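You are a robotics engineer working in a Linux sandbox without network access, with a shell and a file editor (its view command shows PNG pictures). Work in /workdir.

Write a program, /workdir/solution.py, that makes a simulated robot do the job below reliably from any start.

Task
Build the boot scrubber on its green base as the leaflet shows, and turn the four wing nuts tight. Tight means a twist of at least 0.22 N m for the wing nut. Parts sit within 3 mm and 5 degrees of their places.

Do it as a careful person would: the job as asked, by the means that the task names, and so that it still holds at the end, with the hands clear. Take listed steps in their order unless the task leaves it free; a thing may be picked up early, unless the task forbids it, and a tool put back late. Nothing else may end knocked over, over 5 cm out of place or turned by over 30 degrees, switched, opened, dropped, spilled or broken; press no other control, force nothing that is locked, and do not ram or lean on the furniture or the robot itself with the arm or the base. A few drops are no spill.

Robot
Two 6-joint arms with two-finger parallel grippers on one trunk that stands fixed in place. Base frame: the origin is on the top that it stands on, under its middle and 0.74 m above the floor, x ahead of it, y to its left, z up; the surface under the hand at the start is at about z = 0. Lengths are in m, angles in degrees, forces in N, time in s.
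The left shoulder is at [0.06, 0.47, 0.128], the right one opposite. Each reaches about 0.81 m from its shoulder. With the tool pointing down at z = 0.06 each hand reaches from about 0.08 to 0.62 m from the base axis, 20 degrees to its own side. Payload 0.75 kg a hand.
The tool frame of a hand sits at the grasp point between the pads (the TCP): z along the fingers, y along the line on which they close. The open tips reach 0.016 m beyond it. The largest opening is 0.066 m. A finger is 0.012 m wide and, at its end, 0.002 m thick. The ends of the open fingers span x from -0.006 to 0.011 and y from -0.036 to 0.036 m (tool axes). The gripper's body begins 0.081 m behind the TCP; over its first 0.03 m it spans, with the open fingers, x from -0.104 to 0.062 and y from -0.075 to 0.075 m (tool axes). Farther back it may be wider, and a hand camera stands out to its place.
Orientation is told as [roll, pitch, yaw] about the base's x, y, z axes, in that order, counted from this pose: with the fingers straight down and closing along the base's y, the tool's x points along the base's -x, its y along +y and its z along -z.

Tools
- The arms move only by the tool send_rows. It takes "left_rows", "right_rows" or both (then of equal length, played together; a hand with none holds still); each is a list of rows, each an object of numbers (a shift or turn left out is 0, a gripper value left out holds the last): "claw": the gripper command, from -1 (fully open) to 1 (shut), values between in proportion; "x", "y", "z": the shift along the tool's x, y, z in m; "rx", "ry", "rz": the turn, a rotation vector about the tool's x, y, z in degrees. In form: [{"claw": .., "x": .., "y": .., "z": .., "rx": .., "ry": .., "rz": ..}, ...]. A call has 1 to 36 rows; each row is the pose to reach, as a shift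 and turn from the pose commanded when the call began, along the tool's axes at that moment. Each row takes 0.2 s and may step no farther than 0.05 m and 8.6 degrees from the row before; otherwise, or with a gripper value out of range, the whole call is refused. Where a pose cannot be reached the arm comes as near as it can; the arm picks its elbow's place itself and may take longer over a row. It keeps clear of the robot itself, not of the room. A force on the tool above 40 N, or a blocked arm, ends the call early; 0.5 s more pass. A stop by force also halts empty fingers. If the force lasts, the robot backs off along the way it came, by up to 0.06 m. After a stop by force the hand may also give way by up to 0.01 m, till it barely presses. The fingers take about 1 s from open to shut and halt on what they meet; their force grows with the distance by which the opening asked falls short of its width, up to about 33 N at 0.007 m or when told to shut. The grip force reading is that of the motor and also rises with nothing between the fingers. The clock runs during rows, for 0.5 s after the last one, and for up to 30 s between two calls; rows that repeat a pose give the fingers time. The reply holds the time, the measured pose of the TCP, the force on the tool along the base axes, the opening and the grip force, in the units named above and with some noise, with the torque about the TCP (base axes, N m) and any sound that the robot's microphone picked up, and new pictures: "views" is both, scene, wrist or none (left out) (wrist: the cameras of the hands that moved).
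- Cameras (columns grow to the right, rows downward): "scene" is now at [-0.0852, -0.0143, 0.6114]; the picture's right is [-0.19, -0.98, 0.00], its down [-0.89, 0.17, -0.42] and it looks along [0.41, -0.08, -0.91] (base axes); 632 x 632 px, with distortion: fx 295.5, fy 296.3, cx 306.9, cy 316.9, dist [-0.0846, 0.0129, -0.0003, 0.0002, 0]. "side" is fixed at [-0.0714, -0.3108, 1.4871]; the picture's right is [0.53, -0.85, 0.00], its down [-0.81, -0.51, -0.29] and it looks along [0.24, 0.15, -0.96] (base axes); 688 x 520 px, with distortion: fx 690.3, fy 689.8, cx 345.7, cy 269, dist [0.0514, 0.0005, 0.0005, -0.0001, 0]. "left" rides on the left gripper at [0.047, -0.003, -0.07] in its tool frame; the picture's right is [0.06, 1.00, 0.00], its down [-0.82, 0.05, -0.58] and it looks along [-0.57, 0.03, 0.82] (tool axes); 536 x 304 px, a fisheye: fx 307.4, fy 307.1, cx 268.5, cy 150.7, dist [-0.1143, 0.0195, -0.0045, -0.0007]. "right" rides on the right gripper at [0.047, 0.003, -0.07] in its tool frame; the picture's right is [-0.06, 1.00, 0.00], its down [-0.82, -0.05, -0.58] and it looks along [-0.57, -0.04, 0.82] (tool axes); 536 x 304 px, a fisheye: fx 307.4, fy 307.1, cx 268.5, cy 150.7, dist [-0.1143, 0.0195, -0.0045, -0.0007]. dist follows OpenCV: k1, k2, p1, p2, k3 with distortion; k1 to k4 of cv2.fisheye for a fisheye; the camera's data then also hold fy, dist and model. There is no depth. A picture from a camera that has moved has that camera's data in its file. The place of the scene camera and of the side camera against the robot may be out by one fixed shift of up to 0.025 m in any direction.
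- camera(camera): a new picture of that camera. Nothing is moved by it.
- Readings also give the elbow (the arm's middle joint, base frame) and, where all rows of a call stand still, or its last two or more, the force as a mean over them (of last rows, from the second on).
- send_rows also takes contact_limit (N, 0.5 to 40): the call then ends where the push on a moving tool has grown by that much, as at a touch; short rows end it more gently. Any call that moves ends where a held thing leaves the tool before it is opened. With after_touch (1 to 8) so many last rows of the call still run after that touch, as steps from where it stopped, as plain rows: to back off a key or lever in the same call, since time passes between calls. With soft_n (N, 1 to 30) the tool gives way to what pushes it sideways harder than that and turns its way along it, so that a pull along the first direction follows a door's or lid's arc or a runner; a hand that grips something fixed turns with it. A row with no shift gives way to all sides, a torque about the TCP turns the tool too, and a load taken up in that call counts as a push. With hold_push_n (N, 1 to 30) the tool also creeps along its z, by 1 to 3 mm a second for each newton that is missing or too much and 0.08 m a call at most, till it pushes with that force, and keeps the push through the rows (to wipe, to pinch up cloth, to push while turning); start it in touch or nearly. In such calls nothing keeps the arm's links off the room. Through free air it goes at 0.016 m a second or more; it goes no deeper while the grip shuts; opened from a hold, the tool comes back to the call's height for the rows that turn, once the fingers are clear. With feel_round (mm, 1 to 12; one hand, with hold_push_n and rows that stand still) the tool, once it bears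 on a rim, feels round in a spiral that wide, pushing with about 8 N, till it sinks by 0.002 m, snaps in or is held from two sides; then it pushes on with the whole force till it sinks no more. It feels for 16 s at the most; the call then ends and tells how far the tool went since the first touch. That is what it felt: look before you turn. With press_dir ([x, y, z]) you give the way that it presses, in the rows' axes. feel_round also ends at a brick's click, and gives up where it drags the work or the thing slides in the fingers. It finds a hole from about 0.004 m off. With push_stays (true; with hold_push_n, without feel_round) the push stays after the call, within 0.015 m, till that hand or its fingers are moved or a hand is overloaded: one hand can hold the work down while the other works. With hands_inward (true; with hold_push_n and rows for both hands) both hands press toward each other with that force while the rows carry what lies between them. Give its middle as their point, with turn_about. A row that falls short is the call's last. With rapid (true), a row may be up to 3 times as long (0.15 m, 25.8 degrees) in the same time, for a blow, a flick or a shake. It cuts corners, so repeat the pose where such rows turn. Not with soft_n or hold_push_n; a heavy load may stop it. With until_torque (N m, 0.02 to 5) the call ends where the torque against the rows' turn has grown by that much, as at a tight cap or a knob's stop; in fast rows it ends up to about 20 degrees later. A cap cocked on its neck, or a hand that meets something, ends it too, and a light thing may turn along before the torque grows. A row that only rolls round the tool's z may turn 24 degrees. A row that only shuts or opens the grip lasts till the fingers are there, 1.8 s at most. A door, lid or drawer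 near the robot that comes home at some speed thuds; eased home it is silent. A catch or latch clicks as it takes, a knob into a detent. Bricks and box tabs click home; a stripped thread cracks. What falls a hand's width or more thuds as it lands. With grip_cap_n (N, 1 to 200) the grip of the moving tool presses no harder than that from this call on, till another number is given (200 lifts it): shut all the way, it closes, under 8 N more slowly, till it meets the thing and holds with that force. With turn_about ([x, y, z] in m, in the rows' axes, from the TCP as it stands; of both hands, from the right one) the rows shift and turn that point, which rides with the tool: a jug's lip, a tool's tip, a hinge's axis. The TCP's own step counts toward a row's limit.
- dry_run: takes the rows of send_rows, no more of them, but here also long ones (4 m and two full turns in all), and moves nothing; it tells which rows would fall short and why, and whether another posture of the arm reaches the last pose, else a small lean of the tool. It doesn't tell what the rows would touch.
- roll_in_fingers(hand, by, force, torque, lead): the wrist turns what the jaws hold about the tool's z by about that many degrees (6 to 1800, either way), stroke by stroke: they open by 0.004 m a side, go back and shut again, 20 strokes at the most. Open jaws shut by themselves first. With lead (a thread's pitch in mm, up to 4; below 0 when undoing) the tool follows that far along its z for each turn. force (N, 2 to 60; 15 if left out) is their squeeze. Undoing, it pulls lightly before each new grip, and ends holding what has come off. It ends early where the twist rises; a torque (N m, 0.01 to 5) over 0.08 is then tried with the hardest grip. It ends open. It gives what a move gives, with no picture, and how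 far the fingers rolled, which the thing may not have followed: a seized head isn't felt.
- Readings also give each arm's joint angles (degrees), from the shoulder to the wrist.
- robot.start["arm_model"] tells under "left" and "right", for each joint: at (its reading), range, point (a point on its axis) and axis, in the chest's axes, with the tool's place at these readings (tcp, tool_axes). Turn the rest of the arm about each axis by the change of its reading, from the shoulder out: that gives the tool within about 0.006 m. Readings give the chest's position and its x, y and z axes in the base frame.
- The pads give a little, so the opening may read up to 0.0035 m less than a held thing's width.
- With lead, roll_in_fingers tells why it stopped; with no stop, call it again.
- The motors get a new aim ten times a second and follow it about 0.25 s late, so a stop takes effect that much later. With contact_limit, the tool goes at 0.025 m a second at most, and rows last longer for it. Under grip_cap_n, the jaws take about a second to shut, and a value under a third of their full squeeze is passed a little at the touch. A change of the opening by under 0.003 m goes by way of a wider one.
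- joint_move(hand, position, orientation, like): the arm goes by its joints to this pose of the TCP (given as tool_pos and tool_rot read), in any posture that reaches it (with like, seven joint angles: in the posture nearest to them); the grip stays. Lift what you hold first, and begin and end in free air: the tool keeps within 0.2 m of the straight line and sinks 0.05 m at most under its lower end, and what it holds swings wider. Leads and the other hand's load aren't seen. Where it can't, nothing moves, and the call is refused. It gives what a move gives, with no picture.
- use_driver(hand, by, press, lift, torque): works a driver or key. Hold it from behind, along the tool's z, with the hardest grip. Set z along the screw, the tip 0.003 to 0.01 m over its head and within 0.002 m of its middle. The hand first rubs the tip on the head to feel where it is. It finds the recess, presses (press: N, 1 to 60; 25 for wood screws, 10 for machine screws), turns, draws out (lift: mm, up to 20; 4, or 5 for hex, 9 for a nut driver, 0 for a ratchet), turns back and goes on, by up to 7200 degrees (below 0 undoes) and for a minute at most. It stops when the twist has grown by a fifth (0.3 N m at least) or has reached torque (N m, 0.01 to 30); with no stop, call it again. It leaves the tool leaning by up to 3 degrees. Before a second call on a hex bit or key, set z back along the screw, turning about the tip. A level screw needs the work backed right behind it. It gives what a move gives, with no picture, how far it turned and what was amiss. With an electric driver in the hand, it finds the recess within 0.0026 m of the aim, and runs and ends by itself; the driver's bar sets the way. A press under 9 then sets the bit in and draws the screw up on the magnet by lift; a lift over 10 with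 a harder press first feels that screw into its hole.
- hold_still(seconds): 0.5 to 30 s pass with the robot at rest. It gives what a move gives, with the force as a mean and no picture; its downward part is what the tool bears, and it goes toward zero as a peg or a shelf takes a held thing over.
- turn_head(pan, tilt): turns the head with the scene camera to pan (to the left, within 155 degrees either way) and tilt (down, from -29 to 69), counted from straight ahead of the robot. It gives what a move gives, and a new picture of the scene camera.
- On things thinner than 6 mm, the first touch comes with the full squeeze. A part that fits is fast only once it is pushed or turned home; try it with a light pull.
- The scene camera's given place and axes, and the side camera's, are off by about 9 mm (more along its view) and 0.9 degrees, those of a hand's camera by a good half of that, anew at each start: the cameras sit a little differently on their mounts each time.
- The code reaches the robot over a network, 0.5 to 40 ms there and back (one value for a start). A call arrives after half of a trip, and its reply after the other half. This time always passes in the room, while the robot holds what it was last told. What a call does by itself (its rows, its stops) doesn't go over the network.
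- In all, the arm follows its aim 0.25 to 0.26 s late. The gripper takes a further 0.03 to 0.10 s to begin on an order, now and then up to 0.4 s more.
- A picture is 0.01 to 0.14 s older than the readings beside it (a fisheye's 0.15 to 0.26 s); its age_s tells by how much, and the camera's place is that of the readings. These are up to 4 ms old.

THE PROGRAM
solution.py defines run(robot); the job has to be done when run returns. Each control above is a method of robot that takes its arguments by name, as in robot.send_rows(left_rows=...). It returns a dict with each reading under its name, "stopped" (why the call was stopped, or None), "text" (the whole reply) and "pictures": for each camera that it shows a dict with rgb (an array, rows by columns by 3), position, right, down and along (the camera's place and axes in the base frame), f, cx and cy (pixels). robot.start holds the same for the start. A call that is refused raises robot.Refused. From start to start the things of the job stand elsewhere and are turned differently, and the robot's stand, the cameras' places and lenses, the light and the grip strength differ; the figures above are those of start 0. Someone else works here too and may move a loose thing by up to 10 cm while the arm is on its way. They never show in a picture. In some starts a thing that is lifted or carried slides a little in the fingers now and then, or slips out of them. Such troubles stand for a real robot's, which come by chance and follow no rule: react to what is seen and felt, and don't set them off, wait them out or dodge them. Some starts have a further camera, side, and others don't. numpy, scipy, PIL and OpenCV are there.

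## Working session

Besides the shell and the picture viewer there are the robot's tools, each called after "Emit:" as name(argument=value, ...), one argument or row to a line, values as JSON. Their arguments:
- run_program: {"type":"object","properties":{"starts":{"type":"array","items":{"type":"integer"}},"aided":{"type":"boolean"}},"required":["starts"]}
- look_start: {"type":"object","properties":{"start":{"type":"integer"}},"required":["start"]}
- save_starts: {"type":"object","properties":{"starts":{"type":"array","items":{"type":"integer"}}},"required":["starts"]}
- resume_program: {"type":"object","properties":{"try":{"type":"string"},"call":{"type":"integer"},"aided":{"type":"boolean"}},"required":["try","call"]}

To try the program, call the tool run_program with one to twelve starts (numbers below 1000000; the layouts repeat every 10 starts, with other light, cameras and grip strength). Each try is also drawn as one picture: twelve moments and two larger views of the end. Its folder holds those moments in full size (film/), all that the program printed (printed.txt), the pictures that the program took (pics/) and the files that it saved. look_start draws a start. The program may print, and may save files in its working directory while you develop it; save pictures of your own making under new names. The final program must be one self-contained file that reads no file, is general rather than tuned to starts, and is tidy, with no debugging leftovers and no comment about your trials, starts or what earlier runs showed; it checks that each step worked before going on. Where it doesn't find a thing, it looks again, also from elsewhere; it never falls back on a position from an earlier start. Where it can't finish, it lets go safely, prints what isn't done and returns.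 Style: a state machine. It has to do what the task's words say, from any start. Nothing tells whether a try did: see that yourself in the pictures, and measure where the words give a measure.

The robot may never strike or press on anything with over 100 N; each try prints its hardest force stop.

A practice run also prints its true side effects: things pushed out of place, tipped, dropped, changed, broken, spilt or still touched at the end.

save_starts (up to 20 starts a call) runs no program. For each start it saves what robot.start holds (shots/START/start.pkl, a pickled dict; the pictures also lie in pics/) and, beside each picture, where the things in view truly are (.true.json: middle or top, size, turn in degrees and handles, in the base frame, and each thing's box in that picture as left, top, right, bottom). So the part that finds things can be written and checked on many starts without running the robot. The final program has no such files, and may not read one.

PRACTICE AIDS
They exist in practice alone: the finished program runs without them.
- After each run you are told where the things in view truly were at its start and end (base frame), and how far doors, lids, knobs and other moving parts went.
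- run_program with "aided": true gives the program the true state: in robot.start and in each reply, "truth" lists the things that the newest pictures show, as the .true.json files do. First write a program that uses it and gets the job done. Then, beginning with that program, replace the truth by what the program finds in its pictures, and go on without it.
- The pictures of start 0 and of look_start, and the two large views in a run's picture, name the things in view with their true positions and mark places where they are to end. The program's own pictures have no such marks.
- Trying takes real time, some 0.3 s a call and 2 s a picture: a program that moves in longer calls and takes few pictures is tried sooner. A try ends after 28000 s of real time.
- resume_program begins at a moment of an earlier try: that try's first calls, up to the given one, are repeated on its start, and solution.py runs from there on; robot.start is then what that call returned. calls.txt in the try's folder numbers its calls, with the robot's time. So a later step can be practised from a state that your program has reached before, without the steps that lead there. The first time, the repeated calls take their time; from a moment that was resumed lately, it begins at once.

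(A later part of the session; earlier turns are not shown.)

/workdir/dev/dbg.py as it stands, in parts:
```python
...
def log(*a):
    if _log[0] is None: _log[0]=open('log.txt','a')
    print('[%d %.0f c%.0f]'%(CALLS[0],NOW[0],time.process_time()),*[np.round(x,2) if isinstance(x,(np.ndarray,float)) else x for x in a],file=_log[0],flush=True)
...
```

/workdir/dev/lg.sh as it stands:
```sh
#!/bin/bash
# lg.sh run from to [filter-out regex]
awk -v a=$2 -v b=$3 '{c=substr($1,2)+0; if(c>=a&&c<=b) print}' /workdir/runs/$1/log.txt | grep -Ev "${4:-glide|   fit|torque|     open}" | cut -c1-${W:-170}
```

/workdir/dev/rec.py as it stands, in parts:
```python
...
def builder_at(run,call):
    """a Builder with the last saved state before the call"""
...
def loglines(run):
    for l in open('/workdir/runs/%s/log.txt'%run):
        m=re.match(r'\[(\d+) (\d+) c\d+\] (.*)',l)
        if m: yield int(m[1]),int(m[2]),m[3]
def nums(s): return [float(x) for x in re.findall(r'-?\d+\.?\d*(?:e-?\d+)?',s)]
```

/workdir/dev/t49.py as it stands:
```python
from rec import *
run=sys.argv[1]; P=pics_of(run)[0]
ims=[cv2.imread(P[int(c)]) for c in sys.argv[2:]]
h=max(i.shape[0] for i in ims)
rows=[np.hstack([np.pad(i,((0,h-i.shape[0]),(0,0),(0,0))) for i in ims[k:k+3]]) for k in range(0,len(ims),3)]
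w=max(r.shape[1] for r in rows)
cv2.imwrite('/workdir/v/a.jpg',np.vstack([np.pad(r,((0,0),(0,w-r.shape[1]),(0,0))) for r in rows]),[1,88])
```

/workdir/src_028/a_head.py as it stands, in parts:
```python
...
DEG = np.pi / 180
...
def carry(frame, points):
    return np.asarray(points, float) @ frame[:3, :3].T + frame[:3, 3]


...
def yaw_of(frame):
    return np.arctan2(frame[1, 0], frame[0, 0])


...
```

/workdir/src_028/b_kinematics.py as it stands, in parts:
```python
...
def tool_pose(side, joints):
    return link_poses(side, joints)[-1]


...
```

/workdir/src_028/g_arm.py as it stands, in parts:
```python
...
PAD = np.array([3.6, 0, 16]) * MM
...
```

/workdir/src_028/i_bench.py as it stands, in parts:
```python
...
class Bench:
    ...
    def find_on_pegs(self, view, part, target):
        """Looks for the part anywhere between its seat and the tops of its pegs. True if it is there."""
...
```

```bash
cd /workdir; W=170 dev/lg.sh 028_start77 1140 1160 "register|measure_held" | cut -c1-190; echo ------; W=170 dev/lg.sh 028_start77 1245 1356 "register|measure_held|fit " | cut -c1-150 | grep -v "open l 54" | head -120
```

```text
[1140 2691 c148]   held 0.56 True from target [-0.4  0.1 22.4 -6.3 -4.5 -0. ] in hand [ 1.   0.1 -0.2 -0.1  1.5  0.4]
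[1140 2691 c148] == insert
[1141 2694 c148]      glide l z 146.7 err [-0.3 -0.   4.5 -0.2  0.   0.1] F [3.0, -4.0, 1.5] o 16.3 
[1142 2696 c148]      glide l z 143.7 err [ 0.4 -0.1 -0.1 -0.2  0.   0. ] F [2.7, -4.2, -0.2] o 16.3 
[1143 2699 c148]      glide l z 136.2 err [-0.3 -0.8  1.4 -0.1 -0.4 -0.2] F [-0.1, 0.5, 5.9] o 16.3 
[1145 2699 c149]   held 0.57 True from target [ 0.1  0.1  7.5 -6.  -4.6 -0. ] in hand [ 1.1  0.1  0.3 -0.1  1.4  0.3]
[1145 2699 c149]   on_pegs True
[1145 2699 c149] == start_nut
[1148 2710 c149]      glide l z 144.3 err [ 0.4  0.5 -2.5  0.4  0.  -0.1] F [-6.5, 8.2, -3.0] o 15.4 
[1149 2712 c149]      glide l z 158.3 err [ -0.1   0.4 -10.7   0.8   0.5   0. ] F [-2.3, 4.2, -1.8] o 15.4 
[1152 2728 c149] == align
[1154 2728 c150]   held 0.47 True from target [ 0.4  3.3 28.7  1.7 -4.9 -0. ] in hand [ 4.1  0.7  1.7  0.3 -6.6 15.6]
[1155 2730 c150]      glide l z 159.8 err [ 1.1 -0.2 -1.8 -0.1 -0.1  0.4] F [6.6, -9.3, 2.8] o 15.4 
[1156 2731 c150]      glide l z 153.2 err [-1.4  1.5 -7.6  1.   1.  -0.1] F [-6.8, 8.4, -3.9] o 15.4 
[1158 2731 c152]   held 0.49 True from target [ -2.3  -0.   17.6 -12.6  -0.7  -0. ] in hand [ 0.5  0.1 -1.7 -1.8  4.8 21.5]
[1158 2731 c152] == insert
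[1158 2731 c152] SETBACK insert Setback('a pose is out of reach') 
[1158 2731 c152] == recover
[1159 2735 c152]      glide l z 165.5 err [ 0.  -0.  -1.1  0.3 -0.2 -0.3] F [-5.4, 8.7, -2.7] o 15.4 
[1159 2735 c152] == lay_down
------
[1245 2952 c162]      glide l z 137.3 err [-0.6 -0.6 -1.1 -0.   0.3 -0. ] F [-0.4, 0.5, -1.1] o 54.1 
[1246 2954 c162]      open l 0.0 -> 16.0
[1247 2963 c162]     torque 0.07 J6 88.6 z 6.4 o 16.0 F [5.6, -8.9, -0.2]
[1249 2965 c162]      glide l z 152.7 err [-0.2  0.7  1.4 -0.2 -0.2 -0.1] F [-1.2, 1.3, -4.0] o 53.8 
[1251 2970 c162]      glide l z 136.7 err [-0.1  0.4  0.5 -0.3 -0.2  0.2] F [0.8, -3.0, 3.0] o 53.8 
[1252 2972 c162]      open l 0.0 -> 16.3
[1253 2979 c162]     torque 0.08 J6 88.9 z 3.2 o 16.0 F [9.4, -13.7, 1.0]
[1255 2982 c162]      glide l z 152.1 err [-1.5  0.1 -0.7  0.2  0.2 -0.2] F [-4.8, 7.3, -2.8] o 54.1 
[1257 2988 c162]      glide l z 136.1 err [-0.9  1.2 -3.6  0.7  0.4 -0.3] F [-4.1, 5.6, -0.9] o 54.1 
[1258 2990 c162]      glide l z 136.1 err [ 1.2  0.4  3.2 -0.2 -0.3 -0.1] F [6.6, -10.2, 1.3] o 54.1 
[1259 2991 c162]      glide l z 136.1 err [ 0.4  0.4 -1.8 -0.1 -0.1  0.1] F [1.6, -2.5, 3.5] o 54.1 
[1260 2993 c162]      open l 0.0 -> 16.0
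[1261 3001 c162]     torque 0.06 J6 89.1 z 0.6 o 16.0 F [9.3, -13.7, 0.0]
[1263 3004 c162]      glide l z 151.4 err [-1.3  0.5  2.1  0.1  0.1  0.2] F [-1.7, 1.3, -2.1] o 54.1 
[1265 3009 c162]      glide l z 135.5 err [ 0.3  0.2 -1.2  0.1  0.   0.1] F [0.4, 0.8, 2.2] o 54.1 
[1266 3010 c162]      open l 0.0 -> 2.9
[1268 3014 c163]      glide l z 151.4 err [-1.3 -0.6  1.1  0.2 -0.   0.1] F [0.9, -0.2, -1.8] o 54.1 
[1270 3017 c163]      glide l z 135.9 err [-1.5 -1.   0.2 -0.2  0.1  0.2] F [6.4, -10.9, 1.0] o 54.1 
[1271 3019 c163]      glide l z 135.9 err [-0.4  0.8 -1.9  0.4  0.3  0.2] F [-7.3, 7.7, -2.2] o 54.1 
[1272 3020 c163]      glide l z 135.9 err [ 0.9  0.5  2.  -0.  -0.3 -0. ] F [6.3, -9.9, 2.1] o 54.1 
[1273 3022 c163]      open l 0.0 -> 37.1
[1273 3022 c163] SETBACK run_down Setback('the fingers did not close on the wing nut') 
[1273 3022 c163] == recover
[1275 3026 c163]      glide l z 157.9 err [-0.5 -0.3 -2.4  0.1  0.3 -0. ] F [-4.7, 6.1, -2.1] o 54.1 
[1276 3028 c163]      glide l z 175.6 err [ 0.4  0.   0.3 -0.   0.  -0. ] F [4.7, -7.4, 0.5] o 54.1 
[1276 3028 c163] == choose
[1276 3028 c163] == review
[1282 3053 c164]   track_base True [319.97 101.54   2.27] 0.17
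[1282 3053 c164] == look_at_seat
[1284 3066 c164]   go_and_see l True
[1285 3066 c165] == return_to_nut
[1286 3070 c165] == run_down
[1288 3072 c165]      glide l z 150.7 err [-0.4 -0.4  3.  -0.5  0.  -0. ] F [6.9, -11.1, 2.6] o 54.1 
[1290 3077 c165]      glide l z 134.7 err [ 0.7 -0.9  4.  -0.8 -0.5 -0.1] F [1.8, -2.8, 2.7] o 54.1 
[1291 3079 c165]      glide l z 134.7 err [-0.2  0.   0.  -0.1 -0.  -0.1] F [-1.3, 2.2, 0.2] o 54.1 
[1292 3080 c165]      open l 0.0 -> 17.0
[1293 3089 c165]     torque 0.1 J6 88.8 z 3.9 o 17.0 F [9.6, -14.1, 0.3]
[1295 3092 c165]      glide l z 150.0 err [-0.9  0.6  3.1 -0.   0.1 -0. ] F [-0.4, 0.7, -3.0] o 53.8 
[1297 3097 c165]      glide l z 134.1 err [ 1.2  1.6 -1.2  0.2 -0.   0. ] F [-7.2, 8.7, -2.2] o 53.8 
[1298 3098 c165]      glide l z 134.1 err [-0.9 -0.8 -0.7  0.1  0.3 -0. ] F [-5.8, 9.2, -3.4] o 53.8 
[1299 3100 c165]      glide l z 134.1 err [-1.  -1.   3.2 -0.4 -0.1 -0. ] F [6.6, -9.3, 1.7] o 53.8 
[1300 3101 c165]      open l 0.0 -> 16.6
[1301 3107 c165]     torque 0.14 J6 89.0 z 5.7 o 15.7 F [-3.3, 4.7, 3.6]
[1303 3110 c165]      glide l z 149.4 err [ 0.4 -0.6  0.5 -0.1 -0.1  0. ] F [4.5, -5.5, 0.4] o 53.8 
[1305 3115 c165]      glide l z 133.5 err [ 0.3 -0.3 -0.2 -0.3 -0.2 -0. ] F [1.0, -1.2, 2.1] o 53.8 
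[1306 3116 c165]      open l 0.0 -> 16.3
[1307 3126 c165]     torque 0.15 J6 88.6 z 0.3 o 16.0 F [4.3, -5.2, 6.0]
[1309 3128 c165]      glide l z 148.8 err [-1.   0.3  2.1 -0.1  0.1  0.1] F [-0.3, 1.1, -2.1] o 54.1 
[1311 3133 c165]      glide l z 132.8 err [ 0.7  0.4 -1.7  0.1 -0.1 -0.2] F [0.0, 0.1, 1.8] o 54.1 
[1312 3135 c165]      open l 0.0 -> 2.9
[1314 3138 c165]      glide l z 148.8 err [-1.  -0.6  0.8  0.   0.2  0. ] F [1.4, -2.4, -2.8] o 53.8 
[1316 3142 c165]      glide l z 133.2 err [-1.  -0.5  1.9 -0.2 -0.   0.2] F [6.7, -10.1, 1.7] o 53.8 
[1317 3143 c165]      glide l z 133.2 err [-0.3 -0.7 -2.4  0.1  0.   0.2] F [2.0, -3.1, 2.0] o 53.8 
[1318 3145 c165]      glide l z 133.2 err [0.1 0.2 2.5 0.  0.1 0.3] F [-1.1, 1.4, -2.6] o 53.8 
[1319 3146 c165]      open l 0.0 -> 36.5
[1319 3146 c165] SETBACK run_down Setback('the fingers did not close on the wing nut') 
[1319 3146 c165] == recover
[1321 3150 c165]      glide l z 156.5 err [-0.   0.3 -1.1  0.1 -0.1  0. ] F [-5.5, 9.3, -2.9] o 54.4 
[1322 3152 c165]      glide l z 175.5 err [ 0.   0.2  2.  -0.1  0.1  0.1] F [6.8, -9.9, 3.0] o 54.4 
[1322 3152 c165] == choose
[1322 3152 c165] == review
[1327 3166 c167]   track_base True [319.91 101.64   2.27] 0.2
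[1327 3166 c167] == look_at_seat
[1329 3179 c167]   go_and_see l True
[1330 3179 c167] == return_to_nut
[1331 3182 c167] == run_down
[1333 3184 c167]      glide l z 148.8 err [ 0.4 -0.5  1.2 -0.1 -0.1 -0.2] F [6.5, -9.8, 1.5] o 54.1 
[1335 3189 c167]      glide l z 132.6 err [-0.2  0.9 -2.2  0.5  0.1 -0.4] F [-5.1, 7.0, -2.0] o 54.1 
[1336 3191 c167]      glide l z 132.6 err [ 0.8 -1.3  5.7 -0.5 -0.4  0.1] F [0.8, -1.4, -1.8] o 54.1 
[1337 3193 c167]      glide l z 132.6 err [ 0.3 -0.9  1.5 -0.7 -0.   0.2] F [7.0, -10.7, 1.9] o 54.1 
[1338 3194 c167]      open l 0.0 -> 16.6
[1339 3202 c168]     torque 0.1 J6 89.1 z 4.3 o 16.6 F [2.8, -5.6, 0.1]
[1341 3205 c168]      glide l z 148.6 err [-0.7  0.1  0.9  0.3  0.1 -0.3] F [0.0, 1.1, -1.9] o 53.8 
[1343 3210 c168]      glide l z 132.7 err [ 0.6 -1.8  1.2 -0.4 -0.3 -0.1] F [-2.4, 2.6, 0.9] o 53.8 
[1344 3211 c168]      glide l z 132.7 err [-0.9  1.   0.2  0.4  0.2 -0. ] F [-0.5, 0.1, -0.4] o 53.8 
[1345 3213 c168]      glide l z 132.7 err [-0.9  0.5  0.1 -0.   0.1  0. ] F [1.9, -3.9, -0.7] o 53.8 
[1346 3214 c168]      open l 0.0 -> 16.6
[1347 3221 c168]     torque 0.08 J6 88.9 z 2.8 o 16.3 F [6.8, -10.7, 1.2]
[1349 3224 c168]      glide l z 148.6 err [ 0.2 -0.6  1.1 -0.1 -0.2 -0. ] F [3.1, -4.6, -0.6] o 54.4 
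[1351 3229 c168]      glide l z 132.7 err [ 0.4  2.1 -6.3  1.   0.4  0. ] F [-5.9, 10.0, -1.9] o 54.4 
[1352 3231 c168]      glide l z 132.7 err [-0.3 -0.9  0.7 -0.2  0.1 -0.1] F [3.5, -5.4, 0.6] o 54.4 
[1353 3232 c168]      open l 0.0 -> 16.0
[1354 3237 c168] !! send_rows stopped in row 15 (left hand): the torque grew by the amount asked; the commanded pose is  {} []
[1354 3237 c168]     torque -0.06 J6 -2.7 z 4.4 o 15.4 F [3.5, -3.3, 2.7]
[1354 3237 c168] == tighten
[1355 3239 c168]     torque 0.33 J6 -0.3 z 4.4 o 15.7 F [4.3, -8.1, 1.6]
[1356 3240 c168]     torque 0.28 J6 3.4 z 4.3 o 15.7 F [-3.8, 5.3, 2.2]
```

```bash
cd /workdir; cat src/e_parts.py | sed -n 1,65p | cut -c1-200; grep -n "NUT" src/h_kinds.py; cat dev/rec.py | head -60
```

```text
# ---------------------------------------------------------------- the kit and the hands (mm)

SIGNS = (-1, 1)
STUDS = [(68 * a, 112 * b) for a in SIGNS for b in SIGNS]
STUD_TOP, PIN_TOP, RACK_TOP, FEET = 121, 20, 14, 3 * MM
BASE = ([box((-94.7, 94.7), (-134.6, 134.6), (0, 6), GREEN)]
        + [lathe(x, y, [(10.4, 6), (10.4, 22)], GREEN) for x, y in STUDS]
        + [lathe(x, y, [(3.75, 22), (3.75, STUD_TOP - 0.8), (3, STUD_TOP)], STEEL) for x, y in STUDS]
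        + [lathe(68 * a, y, [(2.5, 6), (2.5, PIN_TOP - 2), (1, PIN_TOP)], STEEL, 12)
           for a in SIGNS for y in (-69, -23, 23, 69)])


def sole_brush(colour):
    return [box((-85, 85), (-14, 14), (0, 16), WOOD), box((-46, 46), (-11, 11), (16, 45), colour, False),
            *(mouth(68 * a, 0, 16, 3.3) for a in SIGNS)]


SCRAPER_BAR = [box((-128, 128), (-13, 13), (0, 4), STEEL), box((-91, 91), (10, 13), (4, 31.9), BLADE),
               box((-91, 91), (10, 13), (31.9, 32), RIDGE), *(mouth(112 * a, 0, 4, 4.4, RIDGE) for a in SIGNS)]
SIDE_BRUSH = [box((-85, 85), (-17, 17), (0, 40), WOOD), box((-50, 50), (17, 46), (4, 36), YELLOW, False),
              *(mouth(68 * a, 0, 40, 4.4) for a in SIGNS)]
COVER_STRIP = [box((-85, 85), (-14, 14), (0, 8), GREEN), *(mouth(68 * a, 0, 8, 4.4) for a in SIGNS)]
RACK = [box((38 * a, 52 * a), (-22, 22), (0, RACK_TOP - 3), CLUTTER, False) for a in SIGNS]
SPACER_TUBE = [lathe(0, 0, [(10.9, 0), (10.9, 35)], BLACK, 24), *(mouth(0, 0, z, 4.5) for z in (0, 35))]
WING = np.array([(8, 2), (15, 5.5), (19.5, 14), (19.3, 17), (17.3, 19), (13.5, 17.7), (8, 11.5)])
WING_NUT = [lathe(0, 0, [(8.8, 0.2), (8.5, 11.9)], STEEL), mouth(0, 0, 12, 8.5, RIDGE), mouth(0, 0, 12.1, 4.4),
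            mouth(0, 0, 0.15, 8.7, RIDGE), mouth(0, 0, 0.05, 4.4),
            *(plate(WING * (a, 1), (-1.8, 1.8), BLADE) for a in SIGNS),
            *(plate(np.r_[WING[i:i + 2], WING[i:i + 2] + (0, 0.15)] * (a, 1), (-1.8, 1.8), RIDGE)
              for a in SIGNS for i in (4, 5))]
SPUN_NUT = [lathe(0, 0, [(14, 0), (20, 12), (20, 19)], CLUTTER, 12, False)]
LEAFLET = [plate([(0, 0), (157, 260), (165, 255), (10, 0)], (-217, 217), PAPER)]
PALM = [box((-20, 20), (-75, 75), (-110, -81), CLUTTER, False), box((-38, 32), (-30, 30), (-225, -95), CLUTTER, False),
        box((-104, -38), (-22, 22), (-140, -98), CLUTTER, False), box((20, 62), (-12, 12), (-92, -72), CLUTTER, False)]
ARM_FOOT = [lathe(0, 0, [(108, -128), (108, -120), (72, -50)], CLUTTER, 8, False),
            box((-200, -60), (-50, 50), (-128, -60), CLUTTER, False)]
ARM_LINKS = ([box((-32, 32), (-58, 58), (-55, 18), CLUTTER, False)],
             [box((-24, 24), (-42, 42), (-15, 318), CLUTTER, False), box((-24, 80), (-52, 52), (255, 322), CLUTTER, False)],
             [box((-20, 205), (-48, 48), (-22, 24), CLUTTER, False)],
             [box((-100, 18), (-36, 36), (-22, 24), CLUTTER, False)])
POLE = [plate([(-27, 0), (27, 0), (-90, 450), (-170, 450)], (-27, 27), CLUTTER, False), lathe(0, 0, [(50, 0), (50, 30)], CLUTTER, 8, False)]


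def finger(side, sections, material):
    """The finger on the given side of a shut hand, from (z, x span, y span) sections."""
    return Solid(np.array([(x, side * y, z) for z, xs, ys in sections for x in xs for y in ys]) * MM,
                 material, material != CLUTTER)


FINGER_TIP = [(16, (-1.4, 8.6), (0, 1.6)), (-25, (-16.3, 16.7), (4.1, 19.5))]
FINGER_ROOT = [(-25, (-17, 17.5), (4, 20)), (-58, (-28, 28), (2, 28)), (-81, (-22, 22), (0, 40))]
FINGER_TIPS = {side: [finger(side, FINGER_TIP, BLACK)] for side in SIGNS}
FINGERS = {side: [finger(side, FINGER_TIP, CLUTTER), finger(side, FINGER_ROOT, CLUTTER)] for side in SIGNS}


def finger_bodies(tool, opening, shapes=FINGERS):
    return [Body(shapes[side], tool @ pose(side * opening / 2 * Y)) for side in SIGNS]


def arm_bodies(side, joints, opening):
    *links, tool = link_poses(side, joints)
    return [Body(ARM_FOOT, pose(SHOULDERS[side])), *map(Body, ARM_LINKS, links), Body(PALM, tool),
            *finger_bodies(tool, opening)]


97:NUT = Kind("wing nut", WING_NUT, 0.02, (0,), ROUND, [(x, y, 109, 0) for x, y in STUDS],
98:           [Posture(NUT_PATTERN, 0.45, yaws=range(0, 180, 30)),
99:            *(Posture(NUT_PATTERN, 0.35, (-90, 0, roll), (0, -7, 8.4), yaws=ROUND, wobble=3) for roll in (-22, 22)),
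100:            Posture(NUT_PATTERN, 0.35, (180, 0, 0), (0, 0, 19), yaws=range(0, 180, 30))],
104:STEPS = ((RED_SOLE, BLACK_SOLE), (BAR,), (SPACER,), (SIDE,), (STRIP,), (NUT,))
105:SEARCH_ORDER = (SIDE, RED_SOLE, BLACK_SOLE, STRIP, BAR, SPACER, NUT)
from lib import *
import re,types
START=pickle.load(open('/workdir/shots/0/start.pkl','rb')) if os.path.exists('/workdir/shots/0/start.pkl') else pickle.load(open(sorted(glob.glob('/workdir/shots/*/start.pkl'))[0],'rb'))
class FakeRobot:
    start=START
    class Refused(Exception): pass
def builder_at(run,call):
    """a Builder with the last saved state before the call"""
    fs=sorted((int(re.findall(r'\d+',os.path.basename(f))[0]),f) for f in glob.glob('/workdir/runs/%s/state_*.pkl'%run))
    f=[f for n,f in fs if n<=call][-1]; S=pickle.load(open(f,'rb')); b=Builder(FakeRobot()); B=b.bench
    for a,s in zip(b.arms,S['arms']): a.calibration,a.mount,a.trim,a.finger_sighting,a.base_sightings=s
    M=pickle.load(open('/workdir/runs/%s/moves.pkl'%run,'rb')) if os.path.exists('/workdir/runs/%s/moves.pkl'%run) else []
    for a in b.arms:
        first=[m for m in M if m[0]==a.side]
        if first and first[0][1][0]<40:
            a.lens=View(load_pic('/workdir/runs/%s/pics/000_%s.png'%(run,a.side))); a.given_mount=inverse(tool_pose(a.side,first[0][1][2]))@a.lens.given
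    B.base=Body(BASE,S['base']); B.leaflet=[Body(LEAFLET,f) for f in S['leaf']]; B.head_shift,B.head_turn=S['head']; B.parts=[]
    for n,f,seat in S['parts']:
        p=Part([k for k in SEARCH_ORDER if k.name==n][0],f); p.seat=seat; B.parts.append(p); p.solids=globals().get('SPUN_NUT',p.solids) if seat is not None and p.kind is NUT else p.solids
    B.racks=[Body(RACK,flattened(f)) for f in S.get('racks',[])]; B.unexplained=S.get('unexplained',B.unexplained); B.upset={k for k in SEARCH_ORDER if k.name in S.get('upset',[])}
    return b
_P={}
def view_at(b,run,call,opening=WIDE_OPEN):
    if run not in _P: _P[run]=pics_of(run)[0]
    f=_P[run][call]; side=os.path.basename(f)[:-4].split('_')[1]; v=View(load_pic(f))
    if side=='scene':
        b.bench.place_head(v); return v,None
    arm=b.arms[side=='right']; arm.reading=joints_for(side,v.given@inverse(arm.given_mount)); arm.opening=opening
    v.frame,v.screens=arm.tool@arm.mount,finger_bodies(arm.tool,opening); return v,arm
def loglines(run):
    for l in open('/workdir/runs/%s/log.txt'%run):
        m=re.match(r'\[(\d+) (\d+) c\d+\] (.*)',l)
        if m: yield int(m[1]),int(m[2]),m[3]
def nums(s): return [float(x) for x in re.findall(r'-?\d+\.?\d*(?:e-?\d+)?',s)]
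```

```bash
cd /workdir; cat src/h_kinds.py | sed -n 1,133p | cut -c1-190; cat > dev/t61.py <<'EOF'
from rec import *
rows=[]
for d in sorted(glob.glob('/workdir/runs/02[0248]_start*')):
    run=os.path.basename(d)
    if not os.path.exists(d+'/log.txt'): continue
    state=None; last=None; k=0
    for c,t,s in loglines(run):
        if s.startswith('== '):
            state=s.split()[1]
            if state=='start_nut': k=0
            if state=='grasp': head=s
        if state=='run_down':
            if 'glide' in s: last=nums(s)
            if 'open' in s and ' 0.0 ->' in s:
                k+=1; o=nums(s)[1]; rows.append((run,c,k,o,*last[:4]))
                if not 13<o<20: print(run,c,k,'o',o,'z,err',last[:4],head[8:70])
A=np.array([r[2:] for r in rows]); print(len(A))
ok=(A[:,1]>13)&(A[:,1]<20)
for lo,hi in((-7,-3),(-3,-1.5),(-1.5,0),(0,1.5),(1.5,3),(3,7)):
    m=(A[:,5]>=lo)&(A[:,5]<hi); print(lo,hi,m.sum(),(~ok[m]).sum(),A[m&ok,1].mean().round(2))
EOF
cd dev; python3 t61.py
```

```text
# ---------------------------------------------------------------- the kinds of part and their places

class Grip:
    """A way to hold a part: the middle of the fingertips goes to `point` (mm, in the part's frame).

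    With a `roll` the fingers take a fallen part by its top and bottom, or from below. It is then put down
    with a `lean` (about x, then y), as nearly upright as the hand allows, and tips over by itself."""

    def __init__(self, point, width, slack, yaw, tilt, cost=0.0, roll=0, lean=(0, 0)):
        rolled = turn(X * roll * DEG)
        tip = np.array(point) * MM + rolled @ Z * 5 * MM * abs(np.sin(tilt * DEG))
        self.tool = pose(tip, rolled @ turn(Z * yaw * DEG) @ turn(Y * tilt * DEG) @ DOWN) @ pose(-PAD)
        self.width, self.opening = width * MM, (width + 2 * slack) * MM
        self.tilt, self.cost = abs(tilt) * DEG, cost + abs(tilt) / 10
        self.lean = pose(rotation=turn(Y * lean[1] * DEG) @ turn(X * lean[0] * DEG))

    def set_over_table(self, solids):
        """Raises the leaning pose till both part and hand clear the table. A drop adds to the cost."""
        tool = self.lean @ self.tool
        part, *hand = (body.corners()[:, 2].min() for body in
                       (Body(solids, self.lean), Body(PALM, tool), *finger_bodies(tool, self.opening)))
        drop = max(0, part - min(hand) + MM)
        self.lean, self.cost = raised(self.lean, drop - part), self.cost + drop / (2 * MM)


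def grips(points, width, slack, yaws=(0, 180), roll=0, cost=0):
    return [Grip(point, width, slack, yaw, tilt, cost + 1.5 * rank ** 0.5, roll, (56 * np.sign(roll) - roll, 0))
            for rank, point in enumerate(points) for yaw in yaws
            for tilt in (0, 8, -8, 16, -16, 26, -26, 36, -36, 45, -45)]


def hooks(xs, near, far, z):
    """Shut fingers that reach over a bare end of a part, from either side, to draw it nearer."""
    return [Grip((x, y, z), 0, 0, yaw, -tilt)
            for x in xs for y, yaw in ((far + 10, 90), (near - 10, -90)) for tilt in (36, 44, 52)]


class Posture:
    """A way in which a part lies, given over a flat pose at which its pattern is to be seen."""

    def __init__(self, pattern, least_score, turned=(0, 0, 0), shift=(0, 0, 0), level=0, yaws=(0,), wobble=0.3):
        """`yaws` are turns that the pattern cannot tell apart; the part may rock about x by `wobble`."""
        self.pattern, self.least_score, self.level = pattern, least_score, level * MM
        self.rest = pose(np.array(shift) * MM, Rotation.from_euler("zyx", turned[::-1], degrees=True).as_matrix())
        self.yaws, self.wobble, self.fallen = np.array(yaws) * DEG, wobble * DEG, any(turned)


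class Kind:
    def __init__(self, name, solids, mass, holes, turns, seats, postures, holds, rescues=(), draws=()):
        """`turns` are the yaws that a seat allows; seats are (x, y, z, yaw) on the base.

        `holds` grip the upright part, `rescues` the fallen one, and `draws` hook one that is out of reach."""
        self.name, self.solids, self.mass, self.postures = name, solids, mass, postures
        self.holes = np.outer(holes, X) * MM
        self.peg = (PIN_TOP if seats[0][2] < PIN_TOP else STUD_TOP) * MM
        self.turns = [flat_pose(0, 0, 0, yaw * DEG) for yaw in turns]
        corners = np.concatenate([solid.corners for solid in solids if solid.material not in (HOLE, RIDGE)])
        flip = pose(Z * corners[:, 2].max(), turn(Y * np.pi))
        self.likenesses = [frame for spin in self.turns for frame in (spin, flip @ spin)
                           if norm(carry(frame, corners)[:, None] - corners).min(1).max() < MM]
        self.seats = [flat_pose(x * MM, y * MM, z * MM, yaw * DEG) for x, y, z, yaw in seats]
        self.grips, self.rescues, self.draws = sorted(holds, key=lambda grip: grip.cost), rescues, draws
        for grip in rescues:
            grip.set_over_table(solids)


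def sole_kind(name, colour, y):
    return Kind(name + " sole brush", sole_brush(colour), 0.07, (-68, 68), (0, 180), [(0, a * y, 6, 0) for a in SIGNS],
                [Posture(sole_pattern(colour), 0.4), Posture(fallen_sole_pattern(colour), 0.4, (-90, 0, 0), (0, 0, 14), wobble=4)],
                grips([(0, 0, 4)] + [(x, 0, 7) for x in (0, 36, -36, 64, -64)], 28, 7),
                grips([(x * a, 3, 8) for x in (60, 74) for a in SIGNS], 16, 7, roll=90)
                + grips([(x, 3, 22.5) for x in (0, 30, -30)], 45, 6, roll=90, cost=6)
                + grips([(x, 0, 12) for x in (0, 36, -36, 64, -64)], 28, 7, roll=180), hooks((-68, 68), -14, 14, 6))


ROUND = range(0, 360, 30)
BLACK_SOLE, RED_SOLE = sole_kind("black", BLACK, 69), sole_kind("red", RED, 23)
BAR = Kind("scraper bar", SCRAPER_BAR, 0.2, (-112, 112), (0,), [(68 * a, 0, 22, -90 * a) for a in SIGNS],
           [Posture(BAR_PATTERN, 0.35, yaws=(0, 180)), Posture(FALLEN_BAR_PATTERN, 0.35, (-90, 0, 0), (0, -13, 13), yaws=(0, 180))],
           grips([(x, 11.5, 14) for x in (0, 40, -40, 72, -72)], 3, 9),
           grips([(x, 2, 2) for x in (0, 40, -40)], 4, 6, roll=90)
           + grips([(x, 0, 10) for x in (0, 40, -40)], 26, 7, roll=180, cost=3), hooks((-110, 110), -9, 9, -1))
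SPACER = Kind("spacer tube", SPACER_TUBE, 0.02, (0,), ROUND, [(x, y, 26, 0) for x, y in STUDS],
              [Posture(SPACER_PATTERN, 0.3), Posture(FALLEN_SPACER_PATTERN, 0.3, (0, 90, 0), (-17.5, 0, 10.9), yaws=range(0, 180, 30))],
              grips([(0, 0, 16)], 21.8, 8, ROUND),
              [Grip((3, 0, z), 21.8, 8, 90 - 90 * a, -a * tilt, 0, flip, (flip, max(tilt - 58, 0)))
               for z, flip in ((17, 0), (18, 180)) for a in SIGNS for tilt in (45, 58, 68, 76)])
SIDE = Kind("side brush", SIDE_BRUSH, 0.16, (-68, 68), (0,), [(0, 112 * a, 61, 90 + 90 * a) for a in SIGNS],
            [Posture(SIDE_PATTERN, 0.45), Posture(FALLEN_SIDE_PATTERN, 0.45, (90, 0, 0), (0, 20, 17))],
            grips([(64 * a, 0, z) for z in (18, 30) for a in SIGNS], 34, 7),
            grips([(66 * a, -5, 20) for a in SIGNS], 40, 7, roll=-90)
            + grips([(x, 5, 20) for x in (0, 40, -40)], 40, 7, roll=90), hooks((-70, 70), -17, 17, 30))
STRIP = Kind("cover strip", COVER_STRIP, 0.04, (-68, 68), (0, 180), [(0, 112 * a, 101, 0) for a in SIGNS],
             [Posture(STRIP_PATTERN, 0.55, level=level) for level in (0, RACK_TOP)],
             grips([(x, 0, 1.5) for x in (0, 24, -24, 56, -56)], 28, 6),
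             grips([(x, 2, 4) for x in (0, 40, -40)], 8, 7, roll=90), hooks((-68, 68), -14, 14, 0))
NUT = Kind("wing nut", WING_NUT, 0.02, (0,), ROUND, [(x, y, 109, 0) for x, y in STUDS],
           [Posture(NUT_PATTERN, 0.45, yaws=range(0, 180, 30)),
            *(Posture(NUT_PATTERN, 0.35, (-90, 0, roll), (0, -7, 8.4), yaws=ROUND, wobble=3) for roll in (-22, 22)),
            Posture(NUT_PATTERN, 0.35, (180, 0, 0), (0, 0, 19), yaws=range(0, 180, 30))],
           grips([(0, 0, 3)], 17.5, 7),
           grips([(0, 3, 6)], 12, 4, roll=90) + [Grip((0, 0, 11), 17.5, 7, yaw, tilt, 0, 180, (180, -2 * tilt * a))
                                                 for yaw, a in ((0, 1), (180, -1)) for tilt in (-42, 42)])
STEPS = ((RED_SOLE, BLACK_SOLE), (BAR,), (SPACER,), (SIDE,), (STRIP,), (NUT,))
SEARCH_ORDER = (SIDE, RED_SOLE, BLACK_SOLE, STRIP, BAR, SPACER, NUT)


class Part(Body):
    """A part that is `astray` has fallen, and may lie in any way on or against other things."""

    def __init__(self, kind, frame):
        super().__init__(kind.solids, frame)
        self.kind, self.seat, self.astray = kind, None, False

    @property
    def upright(self):
        return self.frame[2, 2] > 0.9

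    @property
    def grips(self):
        if self.astray:
            return [*self.kind.grips, *self.kind.rescues]
        return self.kind.grips if self.upright else self.kind.rescues

    def come_to_rest(self, frame):
        """Takes on a measured pose; of those that look alike, the one nearest to a known posture."""
        ups = np.array([posture.rest[2, :3] for posture in self.kind.postures])
        self.frame = max((frame @ likeness for likeness in self.kind.likenesses), key=lambda each: (ups @ each[2, :3]).max())

    def is_among(self, parts, radius):
        return any(part.kind is self.kind and norm(part.frame[:2, 3] - self.frame[:2, 3]) < radius for part in parts)

Traceback (most recent call last):
  File "/workdir/dev/t61.py", line 15, in <module>
    k+=1; o=nums(s)[1]; rows.append((run,c,k,o,*last[:4]))
                                                ~~~~^^^^
TypeError: 'NoneType' object is not subscriptable
```

```bash
cd /workdir/dev; cat lg.sh; sed -i "s/if 'open' in s and ' 0.0 ->' in s:/if 'open' in s and ' 0.0 ->' in s and last:/" t61.py; python3 t61.py
```

```text
#!/bin/bash
# lg.sh run from to [filter-out regex]
awk -v a=$2 -v b=$3 '{c=substr($1,2)+0; if(c>=a&&c<=b) print}' /workdir/runs/$1/log.txt | grep -Ev "${4:-glide|   fit|torque|     open}" | cut -c1-${W:-170}
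022_start52 988 11 o 0.0 z,err [132.0, 7.4, -3.0, 4.8]  right wing nut seat 1 tilt 0 at [ 479. -526.   -0.] 111 to [2
028_start72 1027 5 o 0.0 z,err [137.4, 0.6, 0.1, 2.4]  right wing nut seat 1 tilt 0 at [ 469. -348.   -0.] 166 to [2
028_start72 1033 6 o 35.0 z,err [137.5, 0.1, -0.4, -0.7]  right wing nut seat 1 tilt 0 at [ 469. -348.   -0.] 166 to [2
028_start77 1266 8 o 2.9 z,err [135.5, 0.3, 0.2, -1.2]  left wing nut seat 2 tilt 0 at [143.  99.  -0.] 89 to [389. -
028_start77 1273 9 o 37.1 z,err [135.9, 0.9, 0.5, 2.0]  left wing nut seat 2 tilt 0 at [143.  99.  -0.] 89 to [389. -
028_start77 1312 13 o 2.9 z,err [132.8, 0.7, 0.4, -1.7]  left wing nut seat 2 tilt 0 at [143.  99.  -0.] 89 to [389. -
028_start77 1319 14 o 36.5 z,err [133.2, 0.1, 0.2, 2.5]  left wing nut seat 2 tilt 0 at [143.  99.  -0.] 89 to [389. -
818
-7 -3 2 0 15.9
-3 -1.5 27 1 15.9
-1.5 0 270 2 15.7
0 1.5 459 0 15.7
1.5 3 53 3 15.8
3 7 7 1 16.23
```

```bash
cd /workdir/dev; cat > t62.py <<'EOF'
from rec import *
for run,t0,t1,side in (('028_start72',2352,2372,'right'),('028_start77',2990,3011,'left'),('028_start77',3114,3136,'left')):
    M=pickle.load(open('/workdir/runs/%s/moves.pkl'%run,'rb')); print(run)
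    for m in M:
        if m[0]==side and t0<=m[1][0]<=t1:
            a=carry(tool_pose(side,m[2][-1].astype(float)),PAD); r=carry(tool_pose(side,m[4]),PAD)
            print('%.0f'%m[1][0],len(m[2]),'tip read',(r*1e3).round(1),'aim-read',((m[2][-1]-m[4])/DEG).round(2),'J',(m[4]/DEG).round(1))
EOF
python3 t62.py; cd ..; python3 - <<'EOF'
import cv2,numpy as np,glob
ims=[cv2.imread(sorted(glob.glob('/workdir/runs/%s/d%d_*find_on_pegs.jpg'%(r,c)))[0]) for r,c in (('028_start77',1285),('028_start72',1045))]
cv2.imwrite('/workdir/v/a.jpg',np.hstack(ims))
EOF
```

```text
028_start72
2353 1 tip read [242.6  67.2 126.1] aim-read [ 0.26 -2.01 -0.42  0.18 -0.06  0.01] J [ 71.3  46.7  33.5   0.9  96.5 -89.8]
2354 26 tip read [245.1  66.1 125.3] aim-read [-0.   -0.6  -0.32  0.18 -0.58  0.58] J [70.2 47.3 32.5  1.1 97.3 88.7]
2361 1 tip read [245.2  66.5 122. ] aim-read [ 0.03 -0.89 -0.42  0.1  -0.39  0.41] J [70.1 47.6 32.6  1.2 97.2 88.8]
2362 5 tip read [243.6  68.4 141.1] aim-read [ 0.33 -2.31  0.23  0.08 -0.19  0.12] J [70.4 45.4 33.   1.  96.5 89.1]
2363 10 tip read [242.8  67.1 138.7] aim-read [ 0.36 -2.21  0.14  0.04 -0.44 -0.31] J [ 71.1  45.8  32.8   1.1  97.  -90. ]
2366 7 tip read [243.1  68.9 120.3] aim-read [ 0.33 -0.7  -0.42 -0.1   0.29 -0.19] J [ 71.2  47.1  33.9   1.1  95.8 -90.2]
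2368 5 tip read [243.6  68.1 125.4] aim-read [ 0.32 -2.46 -0.29  0.06 -0.23 -0.18] J [ 71.2  47.   33.    0.9  96.6 -90.2]
2370 1 tip read [243.6  69.4 131.8] aim-read [ 0.28 -1.74 -0.44  0.06  0.21 -0.23] J [ 71.2  46.3  33.2   0.9  96.2 -90.1]
2371 1 tip read [243.6  69.3 132. ] aim-read [ 0.29 -1.71 -0.45  0.06  0.19 -0.23] J [ 71.2  46.3  33.2   0.9  96.2 -90.1]
028_start77
2991 1 tip read [385.3  -9.7 113.9] aim-read [-0.18 -1.09 -0.14 -0.03 -0.06 -0.21] J [-55.9  47.9  33.6   1.1  93.2 -89.9]
2993 26 tip read [384.6 -10.1 114.1] aim-read [-0.16 -2.41 -0.86 -0.01  0.52  0.36] J [-56.8  47.6  34.2   1.4  92.7  89.1]
3001 1 tip read [383.4  -7.6 116.4] aim-read [-0.16 -2.14 -0.9  -0.1  -0.22  0.34] J [-56.8  47.4  34.2   1.5  93.5  89.1]
3002 5 tip read [383.9  -8.7 136.8] aim-read [ 0.3  -2.   -0.99 -0.17 -0.24  0.35] J [-56.8  46.7  31.6   1.3  95.1  89.1]
3004 10 tip read [384.6  -9.7 135.1] aim-read [ 0.23 -1.91 -0.77 -0.01  0.38 -0.63] J [-56.   46.6  32.1   1.1  94.4 -89.5]
3006 8 tip read [385.4  -9.  117.4] aim-read [ 0.18 -0.3  -0.7  -0.01  0.26 -0.14] J [-55.9  47.8  33.3   1.3  93.6 -90. ]
3009 1 tip read [396.6   0.7 111.9] aim-read [-1.02 -1.03 -0.32 -0.73 -0.4  -0.04] J [-54.7  48.5  32.9   2.   94.3 -90.1]
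3010 1 tip read [388.3  -6.3 108.1] aim-read [-0.24 -0.84 -1.43  0.08  0.73 -0.01] J [-55.5  48.3  34.    1.2  93.1 -90.2]
028_start77
3115 1 tip read [384.7  -9.8 113.2] aim-read [-0.21 -0.69 -0.94 -0.03  0.44 -0.23] J [-56.1  47.9  33.7   1.4  93.2 -89.9]
3116 26 tip read [384.7 -10.  113.3] aim-read [-0.26 -0.67 -1.07  0.02  0.4   0.78] J [-56.8  48.1  33.3   1.3  93.4  88.6]
3126 1 tip read [384.   -9.1 113.5] aim-read [-0.19 -0.63 -1.12 -0.15  0.11  0.42] J [-56.8  48.1  33.4   1.5  93.7  89. ]
3127 5 tip read [382.9  -9.2 133.7] aim-read [-0.08 -1.98 -1.17 -0.03  0.    0.31] J [-56.8  46.2  33.2   1.2  93.9  89.1]
3128 10 tip read [383.1  -8.2 133. ] aim-read [ 0.19 -2.18 -0.11  0.09 -0.38 -0.74] J [-56.   46.3  33.1   1.1  94.2 -89.5]
3131 8 tip read [384.5  -9.  113.9] aim-read [-0.26 -0.44 -0.63 -0.02  0.28 -0.5 ] J [-56.   47.8  33.8   1.4  93.3 -89.7]
3133 1 tip read [397.8   4.9 111.1] aim-read [-1.89 -0.62 -0.75 -0.65 -0.63 -0.21] J [-54.4  48.   33.9   2.   94.2 -90. ]
3135 1 tip read [383.3  -8.9 111.8] aim-read [-0.15 -0.65 -0.6  -0.05  0.06 -0.19] J [-56.1  48.   33.8   1.4  93.5 -90. ]
```

```bash
cd /workdir; grep -n "== \(inspect\|grasp\|draw\)" runs/028_start72/log.txt | head -14 | cut -c1-150; cd dev; python3 - <<'EOF'
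from rec import *
run='028_start72'
b=builder_at(run,206); print([ (l.frame[:3,3]*1e3).round() for l in b.bench.leaflet], [(p.kind.name,(p.frame[:3,3]*1e3).round(),round(yaw_of(p.frame)/DEG)) for p in b.bench.parts if p.seat is None and p.frame[1,3]>0])
M=pickle.load(open('/workdir/runs/%s/moves.pkl'%run,'rb'))
for m in M:
    if m[0]=='left' and 503<=m[1][0]<=511:
        print(m[1][0],len(m[2]),(m[1][2]/DEG).round(1),'->',(m[4]/DEG).round(1),'aim',(m[2][-1]/DEG).round(1),(tool_pose('left',m[4])[:3,3]*1e3).round())
        if m[6]: print((m[2]/DEG).round(1))
EOF
python3 t49.py 028_start72 206
```

```text
32:[53 140 c14] == inspect left black sole brush seat 1 tilt 0 at [299. 144.   0.] 172 to [308.  21.]
36:[56 151 c15] == grasp left black sole brush seat 1 tilt 0 at [295. 147.  -0.] 173 to [308.  21.]
87:[87 200 c18] == inspect left red sole brush seat 1 tilt 0 at [291. 324.   0.] 172 to [308. -25.]
91:[90 205 c18] == grasp left red sole brush seat 1 tilt 0 at [292. 326.  -0.] 175 to [308. -25.]
148:[122 266 c23] == inspect left red sole brush seat 0 tilt 8 at [283. 228.   0.] 158 to [309. -71.]
152:[125 271 c24] == grasp left red sole brush seat 0 tilt 8 at [286. 230.  -0.] 162 to [309. -71.]
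167:[136 302 c28] == inspect left red sole brush seat 0 tilt 16 at [284. 226.   0.] 161 to [309. -71.]
171:[138 310 c29] == grasp left red sole brush seat 0 tilt 16 at [285. 229.  -0.] 162 to [309. -71.]
227:[171 367 c34] == inspect left black sole brush seat None tilt 44 at [681. 134.   0.] 60 to [648. 138.]
231:[174 373 c34] == draw_near left black sole brush seat None tilt 44 at [680. 130.  -2.] 58 to [648. 135.]
240:[186 422 c37] == inspect left black sole brush seat None tilt 36 at [639. 156.   0.] 91 to [120.   0.]
244:[189 436 c38] == draw_near left black sole brush seat None tilt 36 at [639. 155.  -2.] 88 to [608. 143.]
253:[200 472 c41] == inspect left black sole brush seat None tilt 8 at [587. 154.   0.] 116 to [140.   0.]
257:[203 485 c42] == grasp left black sole brush seat None tilt 8 at [588. 154.  -1.] 114 to [140.   0.]
[array([ 560., -355.,    0.])] [('black sole brush', array([608., 143.,  -2.]), 135), ('scraper bar', array([398., 434.,   0.]), 162), ('scraper bar', array([469., 217.,   0.]), 107), ('wing nut', array([335., 484.,   0.]), 102), ('wing nut', array([383., 464.,   0.]), 171)]
503.7 5 [ -28.8   59.2   32.3   -6.3   78.3 -142.7] -> [ -28.9   60.1   30.9   -6.1   79.6 -142.6] aim [ -29.2   58.9   30.9   -6.2   79.  -142.4] [595. 150.  24.]
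505.4 1 [ -28.9   60.1   30.9   -6.1   79.6 -142.6] -> [ -28.9   60.1   30.9   -6.2   79.5 -142.6] aim [ -29.2   58.9   30.9   -6.2   79.  -142.4] [595. 150.  24.]
506.5 11 [ -28.9   60.1   30.9   -6.2   79.5 -142.6] -> [ -28.5   61.5   20.5   -6.1   93.7 -143.6] aim [ -28.3   59.5   17.1   -6.3   92.2 -143.4] [581. 163.  62.]
[[ -29.1   57.4   30.    -6.2   79.7 -142.4]
 [ -29.    57.    29.6   -6.1   80.3 -142.5]
 [ -28.7   56.7   28.9   -6.1   81.4 -142.7]
 [ -28.5   56.4   27.8   -6.1   82.8 -142.9]
 [ -28.5   56.1   26.4   -6.1   84.4 -143. ]
 [ -28.4   56.1   24.5   -6.1   86.3 -143.1]
 [ -28.4   58.2   22.3   -6.1   88.3 -143.2]
 [ -28.3   58.7   20.    -6.2   90.2 -143.3]
 [ -28.3   59.3   18.    -6.2   91.6 -143.4]
 [ -28.3   59.5   17.1   -6.3   92.2 -143.4]
 [ -28.3   59.5   17.1   -6.3   92.2 -143.4]]
510.9 36 [ -28.5   60.4   20.7   -6.1   93.4 -143.5] -> [-63.5  32.3  43.7  -2.1 105.4 -41.6] aim [-63.6  31.6  43.   -2.  105.5 -41.1] [276.  22. 223.]
```

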